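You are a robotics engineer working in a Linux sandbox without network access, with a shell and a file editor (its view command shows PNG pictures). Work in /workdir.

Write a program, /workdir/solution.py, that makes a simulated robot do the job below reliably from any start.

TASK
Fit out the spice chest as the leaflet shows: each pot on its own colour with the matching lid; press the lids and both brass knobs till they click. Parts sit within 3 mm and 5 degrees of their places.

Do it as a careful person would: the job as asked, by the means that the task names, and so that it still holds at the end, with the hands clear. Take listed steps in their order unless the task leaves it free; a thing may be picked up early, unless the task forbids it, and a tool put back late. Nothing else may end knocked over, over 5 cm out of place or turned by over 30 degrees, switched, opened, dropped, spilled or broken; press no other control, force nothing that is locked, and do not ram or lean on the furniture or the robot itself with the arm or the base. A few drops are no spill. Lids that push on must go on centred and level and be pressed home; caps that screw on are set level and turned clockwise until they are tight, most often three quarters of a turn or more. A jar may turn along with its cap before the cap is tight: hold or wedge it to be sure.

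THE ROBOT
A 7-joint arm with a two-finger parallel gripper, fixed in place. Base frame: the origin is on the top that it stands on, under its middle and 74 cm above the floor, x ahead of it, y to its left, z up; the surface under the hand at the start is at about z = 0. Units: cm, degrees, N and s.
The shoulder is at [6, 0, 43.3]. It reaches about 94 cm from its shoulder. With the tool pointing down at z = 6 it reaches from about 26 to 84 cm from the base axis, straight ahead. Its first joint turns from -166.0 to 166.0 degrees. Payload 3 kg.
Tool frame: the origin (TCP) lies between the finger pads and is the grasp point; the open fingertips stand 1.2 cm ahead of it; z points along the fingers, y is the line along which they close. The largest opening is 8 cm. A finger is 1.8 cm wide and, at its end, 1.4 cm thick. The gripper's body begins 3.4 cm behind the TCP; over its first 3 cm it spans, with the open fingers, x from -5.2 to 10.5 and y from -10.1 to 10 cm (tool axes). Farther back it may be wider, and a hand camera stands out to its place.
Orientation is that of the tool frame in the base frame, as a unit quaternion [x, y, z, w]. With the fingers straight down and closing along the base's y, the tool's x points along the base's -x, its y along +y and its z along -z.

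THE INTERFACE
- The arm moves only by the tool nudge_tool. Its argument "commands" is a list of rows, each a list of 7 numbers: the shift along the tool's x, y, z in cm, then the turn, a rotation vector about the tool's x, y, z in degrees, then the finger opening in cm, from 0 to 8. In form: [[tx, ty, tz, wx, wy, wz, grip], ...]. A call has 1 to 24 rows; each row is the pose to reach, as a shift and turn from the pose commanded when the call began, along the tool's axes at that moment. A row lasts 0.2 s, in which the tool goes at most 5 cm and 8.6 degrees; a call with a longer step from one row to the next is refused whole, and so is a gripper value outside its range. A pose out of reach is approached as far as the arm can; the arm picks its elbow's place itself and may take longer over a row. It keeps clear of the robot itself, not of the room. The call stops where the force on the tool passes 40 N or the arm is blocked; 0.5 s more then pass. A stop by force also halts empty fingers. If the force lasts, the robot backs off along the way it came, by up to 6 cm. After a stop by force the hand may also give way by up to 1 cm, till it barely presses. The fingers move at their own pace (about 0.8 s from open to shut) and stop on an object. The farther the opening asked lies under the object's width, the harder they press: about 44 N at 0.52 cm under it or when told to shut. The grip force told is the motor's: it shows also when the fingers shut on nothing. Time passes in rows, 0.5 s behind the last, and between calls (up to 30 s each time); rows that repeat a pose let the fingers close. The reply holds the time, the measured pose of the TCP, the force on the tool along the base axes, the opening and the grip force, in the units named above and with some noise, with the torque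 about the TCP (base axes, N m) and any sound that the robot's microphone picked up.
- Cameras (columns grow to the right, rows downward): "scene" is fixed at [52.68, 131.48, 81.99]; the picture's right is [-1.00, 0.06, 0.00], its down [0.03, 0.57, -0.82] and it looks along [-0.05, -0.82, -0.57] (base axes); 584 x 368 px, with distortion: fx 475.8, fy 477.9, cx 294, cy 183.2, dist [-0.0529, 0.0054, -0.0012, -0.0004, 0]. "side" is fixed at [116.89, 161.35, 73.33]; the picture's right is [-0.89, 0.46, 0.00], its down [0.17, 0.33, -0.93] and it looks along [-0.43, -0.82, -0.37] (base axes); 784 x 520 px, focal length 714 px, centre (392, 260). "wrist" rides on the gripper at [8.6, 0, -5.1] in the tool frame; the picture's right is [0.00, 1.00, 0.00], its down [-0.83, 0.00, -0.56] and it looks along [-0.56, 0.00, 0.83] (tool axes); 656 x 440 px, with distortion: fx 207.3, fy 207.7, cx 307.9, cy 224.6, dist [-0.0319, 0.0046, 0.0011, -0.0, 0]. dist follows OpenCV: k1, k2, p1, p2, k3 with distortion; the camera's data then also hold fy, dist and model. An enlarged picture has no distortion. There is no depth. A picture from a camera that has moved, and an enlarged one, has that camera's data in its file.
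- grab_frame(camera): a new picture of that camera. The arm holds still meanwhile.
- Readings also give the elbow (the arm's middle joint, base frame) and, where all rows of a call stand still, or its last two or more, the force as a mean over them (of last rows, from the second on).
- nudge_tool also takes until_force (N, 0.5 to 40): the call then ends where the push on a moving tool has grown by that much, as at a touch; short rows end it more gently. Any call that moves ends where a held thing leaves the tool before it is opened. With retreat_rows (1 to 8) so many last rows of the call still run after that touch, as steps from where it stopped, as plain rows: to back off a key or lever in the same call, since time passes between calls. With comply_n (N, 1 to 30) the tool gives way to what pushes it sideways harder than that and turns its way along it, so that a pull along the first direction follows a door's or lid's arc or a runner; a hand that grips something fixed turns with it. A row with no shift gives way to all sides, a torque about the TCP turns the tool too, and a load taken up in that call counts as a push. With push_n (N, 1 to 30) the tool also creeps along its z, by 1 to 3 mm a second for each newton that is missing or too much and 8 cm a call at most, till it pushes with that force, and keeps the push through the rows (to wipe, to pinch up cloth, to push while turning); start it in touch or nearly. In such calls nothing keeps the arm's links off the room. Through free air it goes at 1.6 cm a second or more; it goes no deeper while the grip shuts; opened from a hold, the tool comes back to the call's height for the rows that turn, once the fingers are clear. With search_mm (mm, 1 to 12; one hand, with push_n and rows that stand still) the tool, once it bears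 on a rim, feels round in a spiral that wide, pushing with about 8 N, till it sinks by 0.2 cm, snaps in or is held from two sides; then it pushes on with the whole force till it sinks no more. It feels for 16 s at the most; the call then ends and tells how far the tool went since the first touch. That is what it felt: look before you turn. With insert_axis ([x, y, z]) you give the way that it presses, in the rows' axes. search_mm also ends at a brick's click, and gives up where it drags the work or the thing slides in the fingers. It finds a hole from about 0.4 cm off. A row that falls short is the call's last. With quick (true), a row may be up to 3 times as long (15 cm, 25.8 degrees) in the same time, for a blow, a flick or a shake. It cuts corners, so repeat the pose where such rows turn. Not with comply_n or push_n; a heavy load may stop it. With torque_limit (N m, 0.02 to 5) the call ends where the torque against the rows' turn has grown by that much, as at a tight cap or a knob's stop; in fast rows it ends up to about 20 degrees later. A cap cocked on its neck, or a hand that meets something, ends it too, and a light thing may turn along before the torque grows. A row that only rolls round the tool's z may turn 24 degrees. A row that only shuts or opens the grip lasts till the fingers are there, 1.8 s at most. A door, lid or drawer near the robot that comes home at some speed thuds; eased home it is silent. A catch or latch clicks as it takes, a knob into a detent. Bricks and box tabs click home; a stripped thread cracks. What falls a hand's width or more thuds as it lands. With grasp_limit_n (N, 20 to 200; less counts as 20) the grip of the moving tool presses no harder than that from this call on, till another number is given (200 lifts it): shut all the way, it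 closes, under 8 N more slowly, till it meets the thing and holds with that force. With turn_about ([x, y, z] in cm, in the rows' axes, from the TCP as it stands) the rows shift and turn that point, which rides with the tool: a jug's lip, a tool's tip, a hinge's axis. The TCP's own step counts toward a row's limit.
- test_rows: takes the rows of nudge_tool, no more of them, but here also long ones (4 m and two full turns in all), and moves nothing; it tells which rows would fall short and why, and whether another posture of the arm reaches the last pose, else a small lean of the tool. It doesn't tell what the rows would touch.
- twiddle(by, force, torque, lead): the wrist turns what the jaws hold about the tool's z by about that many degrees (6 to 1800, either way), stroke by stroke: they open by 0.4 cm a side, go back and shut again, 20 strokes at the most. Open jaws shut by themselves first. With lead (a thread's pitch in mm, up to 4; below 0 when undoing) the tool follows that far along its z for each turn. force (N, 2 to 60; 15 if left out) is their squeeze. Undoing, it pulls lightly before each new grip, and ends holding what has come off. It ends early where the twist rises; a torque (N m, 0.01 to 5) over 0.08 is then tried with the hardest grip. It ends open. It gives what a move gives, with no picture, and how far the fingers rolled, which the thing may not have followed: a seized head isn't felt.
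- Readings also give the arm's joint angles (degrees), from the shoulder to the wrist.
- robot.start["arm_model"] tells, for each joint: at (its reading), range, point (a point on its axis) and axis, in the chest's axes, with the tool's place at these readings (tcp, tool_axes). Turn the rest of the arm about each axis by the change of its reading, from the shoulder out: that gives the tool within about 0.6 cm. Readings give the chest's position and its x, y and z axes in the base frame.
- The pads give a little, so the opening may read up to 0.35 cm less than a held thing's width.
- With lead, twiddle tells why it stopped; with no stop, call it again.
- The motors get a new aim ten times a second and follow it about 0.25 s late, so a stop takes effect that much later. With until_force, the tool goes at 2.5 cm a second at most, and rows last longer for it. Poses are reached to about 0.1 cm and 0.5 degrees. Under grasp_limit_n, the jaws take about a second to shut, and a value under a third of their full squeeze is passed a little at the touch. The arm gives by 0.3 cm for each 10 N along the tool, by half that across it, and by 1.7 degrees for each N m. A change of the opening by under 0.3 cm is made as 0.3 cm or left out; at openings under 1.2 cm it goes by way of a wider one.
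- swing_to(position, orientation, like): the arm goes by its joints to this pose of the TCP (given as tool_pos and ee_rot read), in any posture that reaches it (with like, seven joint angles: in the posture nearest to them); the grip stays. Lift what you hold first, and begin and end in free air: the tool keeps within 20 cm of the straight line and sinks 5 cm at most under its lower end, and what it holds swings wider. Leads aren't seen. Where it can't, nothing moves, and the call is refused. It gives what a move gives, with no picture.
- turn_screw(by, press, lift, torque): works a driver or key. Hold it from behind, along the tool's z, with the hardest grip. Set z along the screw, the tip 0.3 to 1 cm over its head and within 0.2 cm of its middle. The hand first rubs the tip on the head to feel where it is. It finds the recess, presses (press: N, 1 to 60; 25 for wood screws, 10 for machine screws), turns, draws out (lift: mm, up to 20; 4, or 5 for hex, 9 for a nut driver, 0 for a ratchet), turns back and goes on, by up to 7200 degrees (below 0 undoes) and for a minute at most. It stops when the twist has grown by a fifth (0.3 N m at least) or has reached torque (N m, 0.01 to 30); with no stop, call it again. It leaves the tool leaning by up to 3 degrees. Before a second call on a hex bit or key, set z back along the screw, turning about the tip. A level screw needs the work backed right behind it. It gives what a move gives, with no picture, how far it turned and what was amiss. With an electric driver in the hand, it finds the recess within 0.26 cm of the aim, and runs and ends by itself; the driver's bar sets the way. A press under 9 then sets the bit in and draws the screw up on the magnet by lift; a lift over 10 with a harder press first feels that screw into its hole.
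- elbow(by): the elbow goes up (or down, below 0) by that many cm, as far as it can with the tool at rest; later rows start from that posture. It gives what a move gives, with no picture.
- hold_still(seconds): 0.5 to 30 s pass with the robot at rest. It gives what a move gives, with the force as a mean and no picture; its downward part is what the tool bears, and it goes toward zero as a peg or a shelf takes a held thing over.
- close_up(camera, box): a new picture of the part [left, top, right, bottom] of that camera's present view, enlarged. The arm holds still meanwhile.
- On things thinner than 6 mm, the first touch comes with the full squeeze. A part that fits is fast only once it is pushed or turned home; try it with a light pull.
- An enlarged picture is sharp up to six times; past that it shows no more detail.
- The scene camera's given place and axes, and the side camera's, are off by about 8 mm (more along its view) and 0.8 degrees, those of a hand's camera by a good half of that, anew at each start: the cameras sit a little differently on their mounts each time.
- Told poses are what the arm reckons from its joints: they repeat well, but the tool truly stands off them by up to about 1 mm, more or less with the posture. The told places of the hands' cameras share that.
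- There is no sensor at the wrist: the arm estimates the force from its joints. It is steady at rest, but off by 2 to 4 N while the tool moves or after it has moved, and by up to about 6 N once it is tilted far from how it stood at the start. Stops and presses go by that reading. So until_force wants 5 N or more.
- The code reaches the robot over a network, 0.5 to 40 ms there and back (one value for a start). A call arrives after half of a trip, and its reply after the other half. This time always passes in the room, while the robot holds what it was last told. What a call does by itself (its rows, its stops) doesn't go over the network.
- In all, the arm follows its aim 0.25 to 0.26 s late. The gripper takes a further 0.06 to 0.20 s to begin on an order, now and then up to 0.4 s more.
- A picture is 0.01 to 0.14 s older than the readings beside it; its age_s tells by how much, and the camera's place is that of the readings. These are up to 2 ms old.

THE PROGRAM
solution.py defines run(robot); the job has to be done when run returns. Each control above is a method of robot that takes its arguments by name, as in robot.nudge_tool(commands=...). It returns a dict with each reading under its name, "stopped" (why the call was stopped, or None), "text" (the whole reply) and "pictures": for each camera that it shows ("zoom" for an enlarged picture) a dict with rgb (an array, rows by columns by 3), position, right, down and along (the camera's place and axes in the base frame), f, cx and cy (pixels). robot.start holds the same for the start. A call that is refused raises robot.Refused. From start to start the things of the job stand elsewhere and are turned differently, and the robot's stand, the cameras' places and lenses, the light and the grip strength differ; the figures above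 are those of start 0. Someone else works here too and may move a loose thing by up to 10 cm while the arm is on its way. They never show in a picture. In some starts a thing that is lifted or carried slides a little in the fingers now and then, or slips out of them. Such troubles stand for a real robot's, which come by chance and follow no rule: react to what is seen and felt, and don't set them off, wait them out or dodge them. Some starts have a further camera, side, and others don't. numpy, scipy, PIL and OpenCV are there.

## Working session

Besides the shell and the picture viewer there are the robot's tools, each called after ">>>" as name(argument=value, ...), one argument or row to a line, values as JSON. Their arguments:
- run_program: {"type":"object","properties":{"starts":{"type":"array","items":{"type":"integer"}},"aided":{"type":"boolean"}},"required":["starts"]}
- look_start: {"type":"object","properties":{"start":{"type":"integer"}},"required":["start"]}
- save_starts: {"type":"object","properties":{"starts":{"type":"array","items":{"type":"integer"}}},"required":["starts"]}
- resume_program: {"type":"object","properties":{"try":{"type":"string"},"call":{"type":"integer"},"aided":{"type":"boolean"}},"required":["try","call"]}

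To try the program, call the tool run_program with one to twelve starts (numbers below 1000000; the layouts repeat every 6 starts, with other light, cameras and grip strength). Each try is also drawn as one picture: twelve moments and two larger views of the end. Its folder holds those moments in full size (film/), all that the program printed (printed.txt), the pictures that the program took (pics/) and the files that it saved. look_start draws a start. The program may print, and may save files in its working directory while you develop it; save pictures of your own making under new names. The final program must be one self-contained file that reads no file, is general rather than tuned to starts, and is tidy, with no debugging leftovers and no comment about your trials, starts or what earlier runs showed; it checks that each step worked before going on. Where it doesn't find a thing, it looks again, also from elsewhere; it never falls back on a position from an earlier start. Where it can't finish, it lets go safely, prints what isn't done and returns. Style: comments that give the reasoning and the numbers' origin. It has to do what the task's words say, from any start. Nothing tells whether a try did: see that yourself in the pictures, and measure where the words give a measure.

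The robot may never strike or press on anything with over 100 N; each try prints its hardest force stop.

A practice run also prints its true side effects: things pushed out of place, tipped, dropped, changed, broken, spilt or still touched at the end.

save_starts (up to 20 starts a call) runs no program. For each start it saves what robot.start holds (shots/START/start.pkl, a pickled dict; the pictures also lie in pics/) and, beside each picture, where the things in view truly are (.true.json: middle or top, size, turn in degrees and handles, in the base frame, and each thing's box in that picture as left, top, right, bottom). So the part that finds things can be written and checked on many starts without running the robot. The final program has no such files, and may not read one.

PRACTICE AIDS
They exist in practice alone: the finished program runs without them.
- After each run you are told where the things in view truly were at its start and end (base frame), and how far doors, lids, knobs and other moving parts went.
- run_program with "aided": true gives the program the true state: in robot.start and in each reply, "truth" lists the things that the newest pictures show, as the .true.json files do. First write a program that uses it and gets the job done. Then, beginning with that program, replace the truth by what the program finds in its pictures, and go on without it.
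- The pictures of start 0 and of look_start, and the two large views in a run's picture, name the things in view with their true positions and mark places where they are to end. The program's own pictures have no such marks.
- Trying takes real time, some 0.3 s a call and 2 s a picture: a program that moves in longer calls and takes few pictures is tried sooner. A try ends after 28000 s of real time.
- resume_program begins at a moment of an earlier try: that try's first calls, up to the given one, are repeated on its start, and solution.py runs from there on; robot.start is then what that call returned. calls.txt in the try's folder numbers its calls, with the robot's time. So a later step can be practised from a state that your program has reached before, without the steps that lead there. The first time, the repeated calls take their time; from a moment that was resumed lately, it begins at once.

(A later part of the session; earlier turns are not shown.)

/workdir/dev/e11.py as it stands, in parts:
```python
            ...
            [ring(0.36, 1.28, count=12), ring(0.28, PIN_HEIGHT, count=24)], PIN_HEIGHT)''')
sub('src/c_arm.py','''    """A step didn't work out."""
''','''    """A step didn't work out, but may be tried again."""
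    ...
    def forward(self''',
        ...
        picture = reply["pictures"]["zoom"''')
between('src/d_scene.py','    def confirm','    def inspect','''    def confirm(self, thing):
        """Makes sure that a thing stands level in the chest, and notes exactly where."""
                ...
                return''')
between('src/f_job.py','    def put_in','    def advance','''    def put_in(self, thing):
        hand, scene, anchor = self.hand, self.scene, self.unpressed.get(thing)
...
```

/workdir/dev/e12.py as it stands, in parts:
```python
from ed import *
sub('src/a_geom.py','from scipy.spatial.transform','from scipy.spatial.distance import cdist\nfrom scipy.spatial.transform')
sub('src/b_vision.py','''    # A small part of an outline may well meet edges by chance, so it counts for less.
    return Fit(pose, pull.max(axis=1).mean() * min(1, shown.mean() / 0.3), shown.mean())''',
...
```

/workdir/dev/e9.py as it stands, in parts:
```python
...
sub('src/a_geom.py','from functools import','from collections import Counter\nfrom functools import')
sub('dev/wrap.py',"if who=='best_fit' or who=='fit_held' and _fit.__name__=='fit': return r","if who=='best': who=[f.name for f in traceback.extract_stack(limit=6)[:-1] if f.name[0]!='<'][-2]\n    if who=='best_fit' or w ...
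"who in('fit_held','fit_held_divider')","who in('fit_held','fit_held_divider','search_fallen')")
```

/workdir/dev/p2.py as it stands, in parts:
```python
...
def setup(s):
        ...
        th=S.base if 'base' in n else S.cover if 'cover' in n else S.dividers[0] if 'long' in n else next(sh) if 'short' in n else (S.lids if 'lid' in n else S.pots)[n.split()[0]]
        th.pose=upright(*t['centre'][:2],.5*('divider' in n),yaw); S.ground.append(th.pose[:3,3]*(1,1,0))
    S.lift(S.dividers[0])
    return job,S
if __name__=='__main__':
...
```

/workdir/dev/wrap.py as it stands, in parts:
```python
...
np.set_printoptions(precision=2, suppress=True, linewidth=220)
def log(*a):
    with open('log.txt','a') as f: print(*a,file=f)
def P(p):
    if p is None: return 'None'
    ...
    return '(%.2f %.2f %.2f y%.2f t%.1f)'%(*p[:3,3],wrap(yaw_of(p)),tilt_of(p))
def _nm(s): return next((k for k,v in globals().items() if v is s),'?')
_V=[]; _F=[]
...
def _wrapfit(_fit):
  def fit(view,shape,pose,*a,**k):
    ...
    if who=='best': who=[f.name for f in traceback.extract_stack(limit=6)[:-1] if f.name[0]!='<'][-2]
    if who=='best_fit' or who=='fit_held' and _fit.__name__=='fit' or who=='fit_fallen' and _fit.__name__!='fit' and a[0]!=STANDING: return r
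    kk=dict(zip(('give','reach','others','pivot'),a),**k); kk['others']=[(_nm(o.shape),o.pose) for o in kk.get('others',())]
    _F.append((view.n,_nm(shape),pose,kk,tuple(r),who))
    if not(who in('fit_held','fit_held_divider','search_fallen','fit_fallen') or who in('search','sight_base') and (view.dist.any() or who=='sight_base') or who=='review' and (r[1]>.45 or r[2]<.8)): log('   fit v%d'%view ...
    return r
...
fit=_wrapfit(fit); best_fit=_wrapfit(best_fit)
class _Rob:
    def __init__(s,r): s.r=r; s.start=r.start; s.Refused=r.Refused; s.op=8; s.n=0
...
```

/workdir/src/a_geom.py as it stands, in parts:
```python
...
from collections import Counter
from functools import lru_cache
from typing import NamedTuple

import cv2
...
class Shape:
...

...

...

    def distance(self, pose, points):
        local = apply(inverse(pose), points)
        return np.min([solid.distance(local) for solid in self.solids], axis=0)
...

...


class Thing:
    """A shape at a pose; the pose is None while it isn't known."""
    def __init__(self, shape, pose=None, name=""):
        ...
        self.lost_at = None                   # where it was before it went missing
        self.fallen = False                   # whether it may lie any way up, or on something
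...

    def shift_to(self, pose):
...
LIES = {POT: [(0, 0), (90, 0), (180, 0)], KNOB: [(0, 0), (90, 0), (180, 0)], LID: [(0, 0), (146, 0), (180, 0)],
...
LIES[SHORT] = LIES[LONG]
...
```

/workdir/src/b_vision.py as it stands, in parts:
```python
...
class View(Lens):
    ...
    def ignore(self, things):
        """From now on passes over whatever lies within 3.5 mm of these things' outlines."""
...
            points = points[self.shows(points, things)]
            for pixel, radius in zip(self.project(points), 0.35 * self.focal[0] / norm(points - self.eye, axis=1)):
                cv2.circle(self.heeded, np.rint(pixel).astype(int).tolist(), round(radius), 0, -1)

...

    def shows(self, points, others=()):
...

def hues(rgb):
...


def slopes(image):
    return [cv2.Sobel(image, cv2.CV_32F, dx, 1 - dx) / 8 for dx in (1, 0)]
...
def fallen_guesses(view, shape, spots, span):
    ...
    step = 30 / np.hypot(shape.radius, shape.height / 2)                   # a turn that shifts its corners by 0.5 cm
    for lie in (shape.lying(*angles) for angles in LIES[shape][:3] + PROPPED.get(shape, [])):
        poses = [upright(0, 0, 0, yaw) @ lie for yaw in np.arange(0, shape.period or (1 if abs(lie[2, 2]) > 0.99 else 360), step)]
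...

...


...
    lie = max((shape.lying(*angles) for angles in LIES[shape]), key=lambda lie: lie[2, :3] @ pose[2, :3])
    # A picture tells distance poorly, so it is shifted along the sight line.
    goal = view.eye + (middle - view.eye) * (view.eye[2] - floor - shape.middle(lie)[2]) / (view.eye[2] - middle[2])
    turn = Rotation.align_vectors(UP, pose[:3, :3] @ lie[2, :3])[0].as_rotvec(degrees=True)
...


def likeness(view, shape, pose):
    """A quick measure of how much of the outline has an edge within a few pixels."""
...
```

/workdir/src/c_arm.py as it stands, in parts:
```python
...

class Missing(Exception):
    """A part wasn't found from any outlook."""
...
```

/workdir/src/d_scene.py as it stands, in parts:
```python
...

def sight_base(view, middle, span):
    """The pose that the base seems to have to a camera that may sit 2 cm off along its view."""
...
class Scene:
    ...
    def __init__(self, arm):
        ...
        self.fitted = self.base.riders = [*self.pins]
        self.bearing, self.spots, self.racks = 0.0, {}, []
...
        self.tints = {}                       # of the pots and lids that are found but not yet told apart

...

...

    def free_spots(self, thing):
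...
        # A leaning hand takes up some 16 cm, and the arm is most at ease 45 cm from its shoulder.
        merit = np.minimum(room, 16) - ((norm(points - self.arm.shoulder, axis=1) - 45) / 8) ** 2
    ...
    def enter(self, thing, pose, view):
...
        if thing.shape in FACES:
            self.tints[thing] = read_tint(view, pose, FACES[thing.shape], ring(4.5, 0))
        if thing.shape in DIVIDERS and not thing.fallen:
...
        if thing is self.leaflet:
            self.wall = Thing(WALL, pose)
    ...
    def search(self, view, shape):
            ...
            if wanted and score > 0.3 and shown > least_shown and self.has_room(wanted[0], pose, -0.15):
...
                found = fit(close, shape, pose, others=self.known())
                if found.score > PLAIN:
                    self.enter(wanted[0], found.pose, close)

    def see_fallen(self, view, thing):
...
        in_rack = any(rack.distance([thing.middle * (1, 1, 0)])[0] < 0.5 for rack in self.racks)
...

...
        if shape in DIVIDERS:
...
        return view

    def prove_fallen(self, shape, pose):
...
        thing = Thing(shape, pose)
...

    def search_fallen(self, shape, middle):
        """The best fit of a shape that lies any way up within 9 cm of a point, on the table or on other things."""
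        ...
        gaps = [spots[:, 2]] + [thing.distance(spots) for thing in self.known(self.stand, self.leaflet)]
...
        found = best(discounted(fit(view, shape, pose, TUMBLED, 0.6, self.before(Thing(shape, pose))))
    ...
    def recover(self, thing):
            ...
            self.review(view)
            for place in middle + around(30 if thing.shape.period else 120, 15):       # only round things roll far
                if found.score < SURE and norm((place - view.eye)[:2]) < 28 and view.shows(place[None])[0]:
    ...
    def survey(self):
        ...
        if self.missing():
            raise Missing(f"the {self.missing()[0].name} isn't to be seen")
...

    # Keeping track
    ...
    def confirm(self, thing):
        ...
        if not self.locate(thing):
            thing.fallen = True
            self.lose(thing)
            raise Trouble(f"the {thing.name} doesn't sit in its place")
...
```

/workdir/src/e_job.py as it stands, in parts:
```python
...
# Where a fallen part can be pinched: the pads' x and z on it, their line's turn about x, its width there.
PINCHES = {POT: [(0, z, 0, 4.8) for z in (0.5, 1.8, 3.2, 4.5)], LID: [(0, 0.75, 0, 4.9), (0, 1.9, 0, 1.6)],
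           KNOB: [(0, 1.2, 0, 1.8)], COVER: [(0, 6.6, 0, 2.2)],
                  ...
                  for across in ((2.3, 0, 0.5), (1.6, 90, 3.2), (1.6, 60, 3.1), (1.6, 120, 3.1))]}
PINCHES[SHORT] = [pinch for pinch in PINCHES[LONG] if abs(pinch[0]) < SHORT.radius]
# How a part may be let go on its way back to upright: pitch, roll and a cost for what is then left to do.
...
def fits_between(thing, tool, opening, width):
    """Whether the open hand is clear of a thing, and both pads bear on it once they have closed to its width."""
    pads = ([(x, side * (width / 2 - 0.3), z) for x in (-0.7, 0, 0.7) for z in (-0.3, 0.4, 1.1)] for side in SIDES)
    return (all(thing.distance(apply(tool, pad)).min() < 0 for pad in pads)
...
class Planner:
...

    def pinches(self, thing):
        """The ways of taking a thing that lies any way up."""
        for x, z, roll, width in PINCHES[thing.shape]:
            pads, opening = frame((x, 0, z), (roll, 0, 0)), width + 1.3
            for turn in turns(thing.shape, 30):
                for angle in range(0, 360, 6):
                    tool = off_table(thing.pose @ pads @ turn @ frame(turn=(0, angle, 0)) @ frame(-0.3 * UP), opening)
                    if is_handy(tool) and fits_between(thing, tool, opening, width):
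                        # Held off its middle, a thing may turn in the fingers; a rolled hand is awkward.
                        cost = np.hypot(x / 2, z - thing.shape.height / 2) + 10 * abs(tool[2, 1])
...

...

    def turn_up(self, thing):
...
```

View /workdir/pics/a.png

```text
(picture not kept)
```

```bash
cd /workdir/dev && cat > e.py <<'E'
from ed import *
# ---- vision
sub('src/b_vision.py',
'''        """From now on passes over whatever lies within 3.5 mm of these things' outlines."""
        points = np.vstack([thing.shape.outline(thing.pose, self.eye) for thing in things])[:, :3]
        points = points[self.shows(points, things)]
        for pixel, radius in zip(self.project(points), 0.35 * self.focal[0] / norm(points - self.eye, axis=1)):
            cv2.circle(self.heeded, np.rint(pixel).astype(int).tolist(), round(radius), 0, -1)
        return self
''','''        """From now on passes over whatever lies within 3.5 mm of these things' outlines."""
        for thing in things:
            points = thing.shape.outline(thing.pose, self.eye)[:, :3]
            points = points[self.shows(points, things)]
            for pixel, radius in zip(self.project(points), 0.35 * self.focal[0] / norm(points - self.eye, axis=1)):
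                cv2.circle(self.heeded, np.rint(pixel).astype(int).tolist(), round(radius), 0, -1)

    def keep_to(self, hue):
        """From now on passes over whatever lies more than 5 pixels from that hue. Teak is off by twice the allowance."""
        alike = norm((hues(cv2.GaussianBlur(self.rgb, (0, 0), 1.5)) - hue) / (0.25, 0.05), axis=2) < 1
        self.heeded &= cv2.dilate(cv2.erode(alike.astype(np.uint8), np.ones((3, 3))), np.ones((13, 13)))
''',
'''def slopes(image):''','''def hues(rgb):
    """How warm a colour is, and how much greener than the dividers' pale wood, be that matt or shining."""
    return np.log(rgb + 1) @ np.transpose([(1, 0, -1), (-0.65, 1, -0.35)])


def slopes(image):''',
"LIES[shape][:3] + [(45, 0)] * (shape in (POT, LID))):","LIES[shape][:3] + PROPPED.get(shape, [])):")
between('src/b_vision.py','def fit_fallen(','def likeness(','''def fit_tumbled(view, shape, pose, others):
    """A fit that is free in all ways. A board looks much the same when it leans by as much to the other side."""
    pivot, middle = upright(*shape.middle(pose)), frame(shape.height / 2 * UP)
    starts = [pose @ middle @ frame(turn=(roll, 0, 0)) @ inverse(middle) for roll in range(-75, 90, 15) if shape in DIVIDERS]
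    fits = [best_fit(view, shape, pose, TUMBLED, 0.6, others, pivot)]
    fits += [fit(view, shape, start, TUMBLED, 0.6, others, pivot) for start in starts]
    return max((fit(view, shape, found.pose, TUMBLED, 0.2, others, pivot) for found in fits),
               key=lambda found: discounted(found).score)


def fit_resting(view, shape, pose, floor, others):
    """The fit nearest to a pose in which the shape rests on a level floor."""
    middle = shape.middle(pose)
    lie = max((shape.lying(*angles) for angles in LIES[shape]), key=lambda lie: lie[2, :3] @ pose[2, :3])
    # A picture tells distance poorly, so it is shifted along the sight line.
    goal = view.eye + (middle - view.eye) * (view.eye[2] - floor - shape.middle(lie)[2]) / (view.eye[2] - middle[2])
    turn = Rotation.align_vectors(UP, pose[:3, :3] @ lie[2, :3])[0].as_rotvec(degrees=True)
    return best_fit(view, shape, frame(goal, turn) @ frame(-middle) @ pose, STANDING, 0.3, others)


''')
sub('src/a_geom.py',
'''    def distance(self, pose, points):
''','''    def turned_over(self, pose):
        return pose @ frame(self.height * UP, (180, 0, 0))

    def spun_level(self, pose):
        """The same pose, with a round thing spun till its y axis is level."""
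        return pose if self.period else pose @ upright(0, 0, 0, heading(-pose[2]))

    def distance(self, pose, points):
''',
'''        self.fallen = False                   # whether it may lie any way up, or on something
''','''        self.fallen = False                   # whether it may lie any way up, or on something
        self.lead = 0.0                       # by how much the last pictures favour its pose over the one turned over
''',
"LONG: [(0, 0), (0, 90), (0, -90), (90, 0), (-90, 0)], COVER: [(0, 0)]}\nLIES[SHORT] = LIES[LONG]",
"""LONG: [(0, 0), (0, 90), (90, 0), (0, -90), (-90, 0), (180, 0)], COVER: [(0, 0)]}
LIES[SHORT] = LIES[LONG]
PROPPED = {POT: [(45, 0)], LID: [(45, 0)], LONG: [(0, 45), (0, -45)], SHORT: [(0, 45), (0, -45)]}""")
# ---- scene
between('src/d_scene.py','def wood_hue(','def sight_base(','')
between('src/d_scene.py','    def free_spots(','        # A leaning hand takes','''    def inland(self, points):
        """How far points lie within the outline of all that stood on the table, where there surely is table."""
        return np.array([cv2.pointPolygonTest(self.table, point[:2].tolist(), True) for point in points])

    def free_spots(self, thing):
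        """A few roomy spots of bare table, the best first."""
        points = self.base.middle * (1, 1, 0) + around(50, 2)
        points = points[self.inland(points) > 0]
        room = np.min([self.inland(points) + 12] + [other.distance(points) for other in self.known(thing)], axis=0)
''')
between('src/d_scene.py','    def see_fallen(','    def search_fallen(','''    def see_fallen(self, view, thing):
        """Fits a thing that may lie any way up. Most parts look much alike when turned over, so earlier looks count too."""
        shape, others = thing.shape, self.before(thing)
        same = fit_tumbled(view, shape, thing.pose, others)
        turned = fit_tumbled(view, shape, shape.turned_over(same.pose), others)
        same = best([same, fit_tumbled(view, shape, shape.turned_over(turned.pose), others)])
        lead = 0.7 * thing.lead + 0.01 + same.score - turned.score
        thing.lead, free = abs(lead), same if lead > 0 else turned
        free = free._replace(pose=shape.spun_level(free.pose))
        in_rack = any(rack.distance([thing.middle * (1, 1, 0)])[0] < 0.5 for rack in self.racks)
        resting = fit_resting(view, shape, free.pose, RACK_FLOOR * in_rack, others)
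        log('   same v%d %.2f turned %.2f lead %.2f' % (view.n, same.score, turned.score, lead), 'free', Q(shape, free.pose), 'rest', Q(shape, resting.pose), '%.2f' % resting.score)
        lowest = shape.lowest(free.pose)
        borne = lowest > -1 and (lowest < 0.4 or not self.has_room(thing, free.pose, 1.2))
        found = free if borne and free.score > resting.score + 0.05 else resting
        return found._replace(pose=found.pose if shape.period else found.pose @ spin_like(found.pose, thing.pose))

    def look_for(self, shape, points):
        """An enlarged picture in which the known things lend a lost one no edges."""
        view = self.camera.look(points)
        if shape in DIVIDERS:
            view.keep_to(np.median(self.woods, axis=0))
        view.ignore([thing for thing in self.known() if thing in self.dividers or shape not in DIVIDERS])
        return view

    def prove_fallen(self, shape, pose):
        """Fits a fallen shape anew in a picture of its own."""
        thing = Thing(shape, pose)
        found = discounted(self.see_fallen(self.look_for(shape, thing.skin), thing))
        log('FALLEN', Q(shape, found.pose), 's%.2f v%.2f' % found[1:])
        return found if self.has_room(thing, found.pose, -1.5) else best([])

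''')
sub('src/d_scene.py',
"        self.wood = None                      # the dividers' hue\n","        self.woods = []                       # the dividers' hues\n",
"        self.ground = []                      # points at which something has stood on the table\n","",
"self.bearing, self.spots, self.racks, self.wall = 0.0, {}, [], None","self.bearing, self.spots, self.racks = 0.0, {}, []\n        self.wall = self.table = None",
"        self.ground += [apply(pose, (side * thing.shape.skin[:, 0].max(), 0, 0)) * (1, 1, 0) for side in SIDES]\n","",
"        thing.pose = pose\n        if thing.shape in FACES","        thing.pose, thing.lead = pose, 0.02\n        if thing.shape in FACES",
"            self.wood = wood_hue(view, pose)\n","            self.woods.append(np.median(hues(view.colours(apply(pose, line((-6, 0, 2.4), (6, 0, 2.4))[:, :3]))), axis=0))\n",
"view = self.camera.look(middle + ring(6 + 0.7 * shape.radius, 3)[:, :3]).ignore(self.known())","view = self.look_for(shape, middle + ring(6 + 0.7 * shape.radius, 3)[:, :3])",
"around(15 if thing.shape.period else 120, 15):  ","around(30 if thing.shape.period else 120, 15):  ",
"""                close = self.camera.look(apply(pose, shape.skin))
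                found = fit(close, shape, pose, others=self.known())
""","""                points = apply(pose, shape.skin)
                close = self.look_for(shape, points) if wanted[0].fallen else self.camera.look(points)
                found = fit(close, shape, pose, others=self.known())
""",
"""            raise Missing(f"the {self.missing()[0].name} isn't to be seen")
""","""            raise Missing(f"the {self.missing()[0].name} isn't to be seen")
        if self.table is None:
            points = np.vstack([(0, 0, 0)] + [thing.skin for thing in self.known(self.stand, self.wall)])
            self.table = cv2.convexHull(points[:, :2].astype(np.float32))
""")
sub('src/a_geom.py','class Thing:','''def spin_like(pose, other):
    """The turn about its own axis after which a round thing's pose is most like the other."""
    turn = pose[:3, :3].T @ other[:3, :3]
    return upright(0, 0, 0, heading((turn[0, 0] + turn[1, 1], turn[1, 0] - turn[0, 1])))


class Thing:''')
E
python3 e.py && grep -n "nearest(" ../src/*.py | cut -c1-150
```

```text
../src/a_geom.py:232:def nearest(shape, pose, other):
../src/d_scene.py:151:                sightings.append((view, nearest(BASE, pose, self.base.pose)))
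../src/d_scene.py:327:        self.base.shift_to(nearest(top.shape, found.pose, top.pose) @ inverse(top.pose) @ self.base.pose)
../src/e_job.py:323:        seat = nearest(thing.shape, seat, thing.pose)
```

```bash
cd /workdir/dev && cat > e.py <<'E'
from ed import *
between('src/a_geom.py','def spin_like(','class Thing:','')
sub('src/a_geom.py','''"""The same pose, with a round thing spun till its y axis is level."""
        return pose if self.period else pose @ upright(0, 0, 0, heading(-pose[2]))''',
'''"""The same pose, with a round thing that is tipped spun till its y axis is level."""
        return pose @ upright(0, 0, 0, heading(-pose[2])) if not self.period and 15 < tilt_of(pose) < 165 else pose''')
sub('src/d_scene.py','''        found = free if borne and free.score > resting.score + 0.05 else resting
        return found._replace(pose=found.pose if shape.period else found.pose @ spin_like(found.pose, thing.pose))
''','''        return free if borne and free.score > resting.score + 0.05 else resting
''')
between('src/e_job.py','PINCHES = {','PINCHES[SHORT]','''PINCHES = {POT: [(0, z, 0, 4.8) for z in (0.5, 1.8, 3.2, 4.5)] + [(0, 2.5, 90, 5.0)],
           LID: [(0, 0.75, 0, 4.9), (0, 1.9, 0, 1.6)], KNOB: [(0, 1.2, 0, 1.8), (0, 0.87, 90, 1.75)], COVER: [(0, 6.6, 0, 2.2)],
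           LONG: [(1.5 * x, *across) for x in range(-6, 7)
                  for across in ((2.3, 0, 0.5), (0.9, 0, 0.5), (1.6, 90, 3.2), (1.6, 77, 3.2), (1.6, 103, 3.2))]}
''')
between('src/e_job.py','    def pinches(','    def parkings(','''    def pinches(self, thing):
        """The ways of taking a thing that lies any way up."""
        shape = thing.shape
        for (x, z, roll, width), spin in product(PINCHES[shape], range(0, 180, shape.period or 15)):
            pads, opening = thing.pose @ upright(0, 0, 0, spin) @ frame((x, 0, z), (roll, 0, 0)), width + 1.3
            for side, angle in product((0, 180), range(0, 360, 6)) if not (spin and roll) else ():
                tool = off_table(pads @ upright(0, 0, 0, side) @ frame(turn=(0, angle, 0)) @ frame(-0.3 * UP), opening)
                if is_handy(tool) and fits_between(thing, tool, opening, width):
                    # Held askew or off its middle, a thing may turn in the fingers; a rolled hand is awkward.
                    cost = abs(wrap(roll, 90)) / 4 + np.hypot(x / 2, z - shape.height / 2) + 10 * abs(tool[2, 1])
                    yield Plan(cost, inverse(thing.pose) @ tool, inverse(tool) @ thing.pose, opening, False)

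''')
sub('src/e_job.py',
"for x in (-0.7, 0, 0.7) for z in (-0.3, 0.4, 1.1)]","for x in (-0.7, 0, 0.7) for z in spaced(-0.4, 1.1, 0.3)]",
"""        seats = [seat for seat in seats if self.scene.has_room(thing, seat, 2)]
""","""        seats = [seat for seat in seats if self.scene.has_room(thing, seat, 2)]
        # Should it roll or topple, that is along its y axis, and there has to be table.
        seats = [seat for seat in seats if tilt_of(rest) > 80
                 and self.scene.inland(apply(seat, [(0, -10, 0), (0, 10, 0)])).min() > -3] or seats
""",
'''    def pinches(self, thing):''','''    def put_aside(self, thing):
        """The best plan that brings an upright thing to a free spot elsewhere."""
        return cheapest(self.carry(thing, spot) for spot in self.scene.free_spots(thing)
                        if apart(spot, thing.pose) > 8 and self.scene.has_room(thing, spot, 2))

    def pinches(self, thing):''',
'raise Trouble("there is no room for the hand")','raise Cramped("there is no room for the hand")',
'''        self.feel_down(STAND_OFF + 0.2)
        if not self.holds():
''','''        height = STAND_OFF
        # The long divider stands on end only within 1.4 degrees of plumb, so that is trued up by eye.
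        for height in (3, 1.5) if thing.shape in DIVIDERS and abs(plan.seat[2, 0]) > 0.9 else ():
            thing.shift_to(arm.pose @ self.hold)
            found = fit_tumbled(self.scene.camera.look(thing.skin), thing.shape, thing.pose, ())
            log('PLUMB', Q(thing.shape, found.pose), '%.2f' % found.score, offset(plan.seat, found.pose))
            if found.score > PLAIN and norm(offset(thing.pose, found.pose)[3:]) < 20:
                self.hold = inverse(arm.pose) @ found.pose
            arm.settle(raised(plan.seat, height) @ inverse(self.hold))
        self.feel_down(height + 0.4)
        if not self.holds():
''',
"""        thing, plan = self.load, self.plan
        self.travel(raised(off_table(""","""        arm, thing, plan = self.arm, self.load, self.plan
        self.travel(raised(off_table(""",
"""        thing.fallen = True
        if not self.scene.locate(thing):""","""        thing.fallen, thing.lead = True, 0.06
        if not self.scene.locate(thing):""")
sub('src/a_geom.py',"from functools import lru_cache\n","from functools import lru_cache\nfrom itertools import product\n")
sub('src/c_arm.py','class Missing(Exception):','''class Cramped(Trouble):
    """The hand can't get at a part."""


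class Missing(Exception):''')
sub('src/f_job.py','''    def work(self):''','''    def make_room(self, thing):
        """Puts the nearest loose part that stands within a hand's breadth aside. Tells whether there was one."""
        gaps = {other: other.distance(thing.skin).min() for other in self.order
                if other is not thing and other not in self.scene.fitted and tilt_of(other.pose) < 4}
        for other in sorted(gaps, key=gaps.get):
            if gaps[other] < 9 and np.isfinite(self.planner.put_aside(other).cost):
                self.hand.take(other, lambda: self.planner.put_aside(other))
                self.hand.set_down()
                return True
        return False

    def work(self):''',
'''                self.advance(thing)
''','''                try:
                    self.advance(thing)
                except Cramped:
                    log('CRAMPED', thing.name)
                    if not self.make_room(thing):
                        raise
''')
sub('dev/wrap.py',"def _nm(s)","""def Q(s,p):
    if p is None: return 'None'
    a=p[:3,0] if s.period else p[:3,2]
    return '(%.1f %.1f %.1f h%.0f e%.0f t%.0f)'%(*s.middle(p),heading(a),np.degrees(np.arcsin(np.clip(a[2],-1,1))),tilt_of(p))
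_ji=Job.__init__
def _jinit(self,r):
    global _J; _J=self; _ji(self,r)
Job.__init__=_jinit
def _dump():
    S=_J.scene; pickle.dump(dict(things=[(t.name,_nm(t.shape),t.pose,t.fallen,t in S.fitted) for t in S.things],table=S.table,woods=S.woods,error=S.camera.error,failed=_J.planner.failed,joints=S.arm.joints,pose=S.arm.pose,opening=S.arm.opening),open('state%d.pkl'%_R.n,'wb'))
def _nm(s)""",
"""def log(*a):
""","""def log(*a):
    if a[0] in('TROUBLE','CRAMPED'): _dump()
""",
"or who=='fit_fallen' and _fit.__name__!='fit' and a[0]!=STANDING: return r","or who in('fit_tumbled','search_fallen'): return r",
"'search_fallen','fit_fallen')","'fit_resting')",
"class _Rob:","""_ft=fit_tumbled
def fit_tumbled(view,shape,pose,others):
    r=_ft(view,shape,pose,others); _F.append((view.n,_nm(shape),pose,dict(others=[(_nm(o.shape),o.pose) for o in others]),tuple(r),'tumbled')); return r
class _Rob:""")
sub('dev/lib.py',"def log(*a)","""def Q(s,p):
    if p is None: return 'None'
    a=p[:3,0] if s.period else p[:3,2]
    return '(%.1f %.1f %.1f h%.0f e%.0f t%.0f)'%(*s.middle(p),heading(a),np.degrees(np.arcsin(np.clip(a[2],-1,1))),tilt_of(p))
def log(*a)""")
sub('dev/p2.py',"; S.ground.append(th.pose[:3,3]*(1,1,0))","","    S.lift(S.dividers[0])\n","    S.lift(S.dividers[0]); S.woods=[(.72,0)]\n    S.table=cv2.convexHull(np.vstack([(0,0,0)]+[t.skin for t in S.known(S.stand)])[:,:2].astype(np.float32))\n")
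E
python3 e.py; cat > m2.py <<'E'
from lib import *
from p2 import setup
ims=[]
for s,v,sh,xy,gone in ((0,244,SHORT,(37,0),3),(0,90,LONG,(38,29),1),(1,88,SHORT,(21,-35),2),(2,49,LONG,(50,14),1),(4,40,LONG,(50,12),1),(3,60,LONG,(40,35),1),(3,185,SHORT,(38,-9),-2),(5,50,LONG,(38,-32),1),(2,538,SHORT,(42,22),3)):
    job,S=setup(s); R=Run('024_start%d'%s)
    D=[S.dividers[0]]+sorted(S.dividers[1:],key=lambda t:-np.sign(gone)*apart(t.pose,S.dividers[0].pose))
    for t in D[:abs(gone)]: t.pose=None
    V=R.view(v); S.camera.look=lambda p=None:R.view(v); S.arm.pose=V.hand.pose
    t=time.time(); f=S.search_fallen(sh,np.array([*xy,0.])); print(s,v,'%.0fs'%(time.time()-t))
    ims.append(cv2.resize(draw(V,[(sh,f.pose,'%.2f'%f.score,())] if f.pose is not None else []),(410,275),interpolation=cv2.INTER_AREA))
cv2.imwrite('../pics/a.png',np.vstack([np.hstack(ims[i:i+3]) for i in (0,3,6)])[...,::-1])
E
python3 m2.py | grep -v "^   same" | paste - -
```

```text
FALLEN (36.7 0.0 0.8 h49 e-0 t103) s0.91 v0.96	0 244 4s
FALLEN (37.0 30.6 0.2 h60 e-0 t90) s0.22 v0.22	0 90 5s
FALLEN (21.2 -36.8 1.1 h2 e-1 t98) s0.85 v0.81	1 88 5s
FALLEN (49.5 16.2 3.7 h40 e-8 t92) s0.90 v1.00	2 49 12s
FALLEN (50.6 12.5 6.3 h42 e-12 t167) s0.73 v0.72	4 40 13s
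FALLEN (43.1 43.2 3.2 h-2 e3 t79) s0.87 v0.83	3 60 7s
FALLEN (39.8 -10.2 1.6 h48 e-0 t89) s0.95 v1.00	3 185 6s
FALLEN (36.5 -32.0 4.9 h-180 e-14 t15) s0.92 v0.87	5 50 8s
FALLEN (47.4 18.8 3.8 h130 e-5 t7) s0.95 v0.86	2 538 6s
```

View /workdir/pics/a.png

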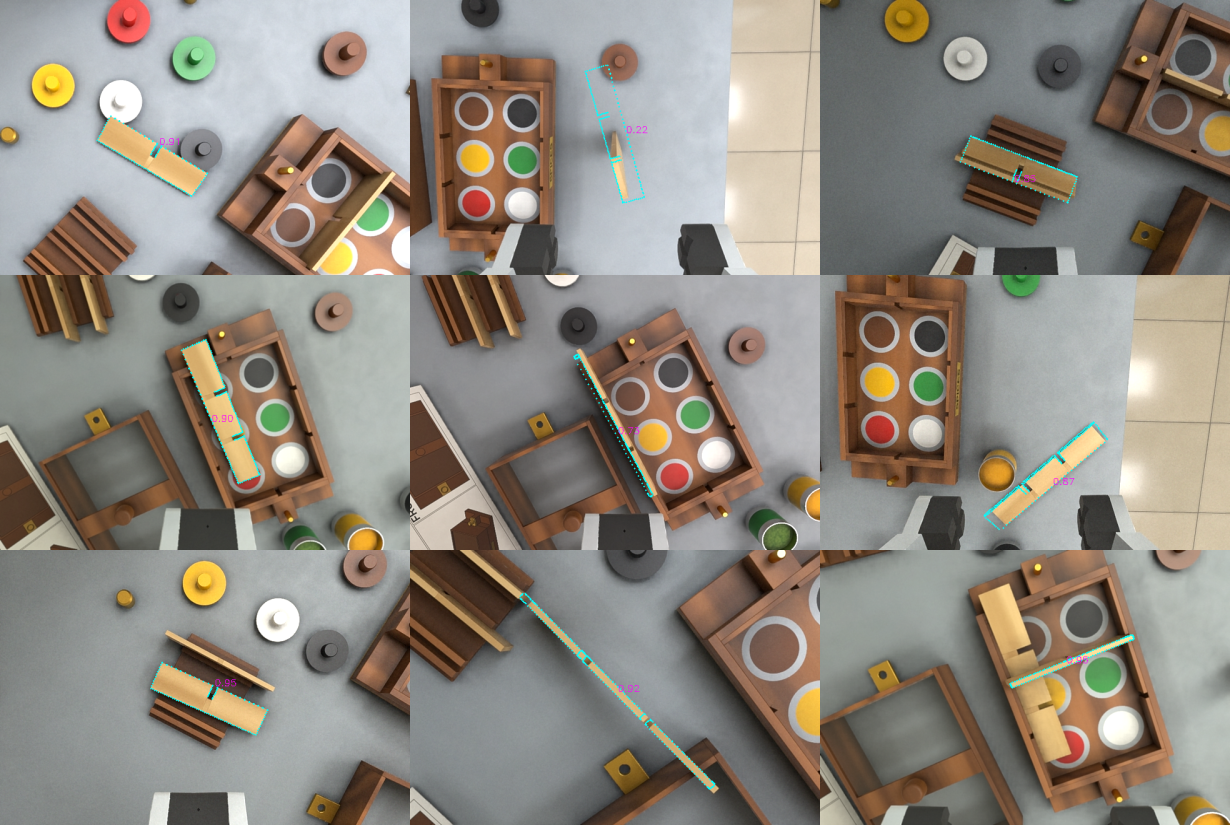

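```bash
cd /workdir; ls; wc -l src/*; cat build.sh
```

```text
__pycache__
build.sh
dev
ev
fn.sh
lg
mont.py
pics
runs
sh
shots
sm
solution.py
src
src_v17
src_v23
start0
tr.py
  366 src/a_geom.py
  366 src/b_vision.py
  203 src/c_arm.py
  331 src/d_scene.py
  430 src/e_job.py
  142 src/f_job.py
 1838 total
#!/bin/bash
# build.sh [final]
cd /workdir; cat src/*.py > solution.py; [ "$1" = final ] || cat dev/wrap.py $1 >> solution.py; python3 -m py_compile solution.py && wc -l solution.py
```

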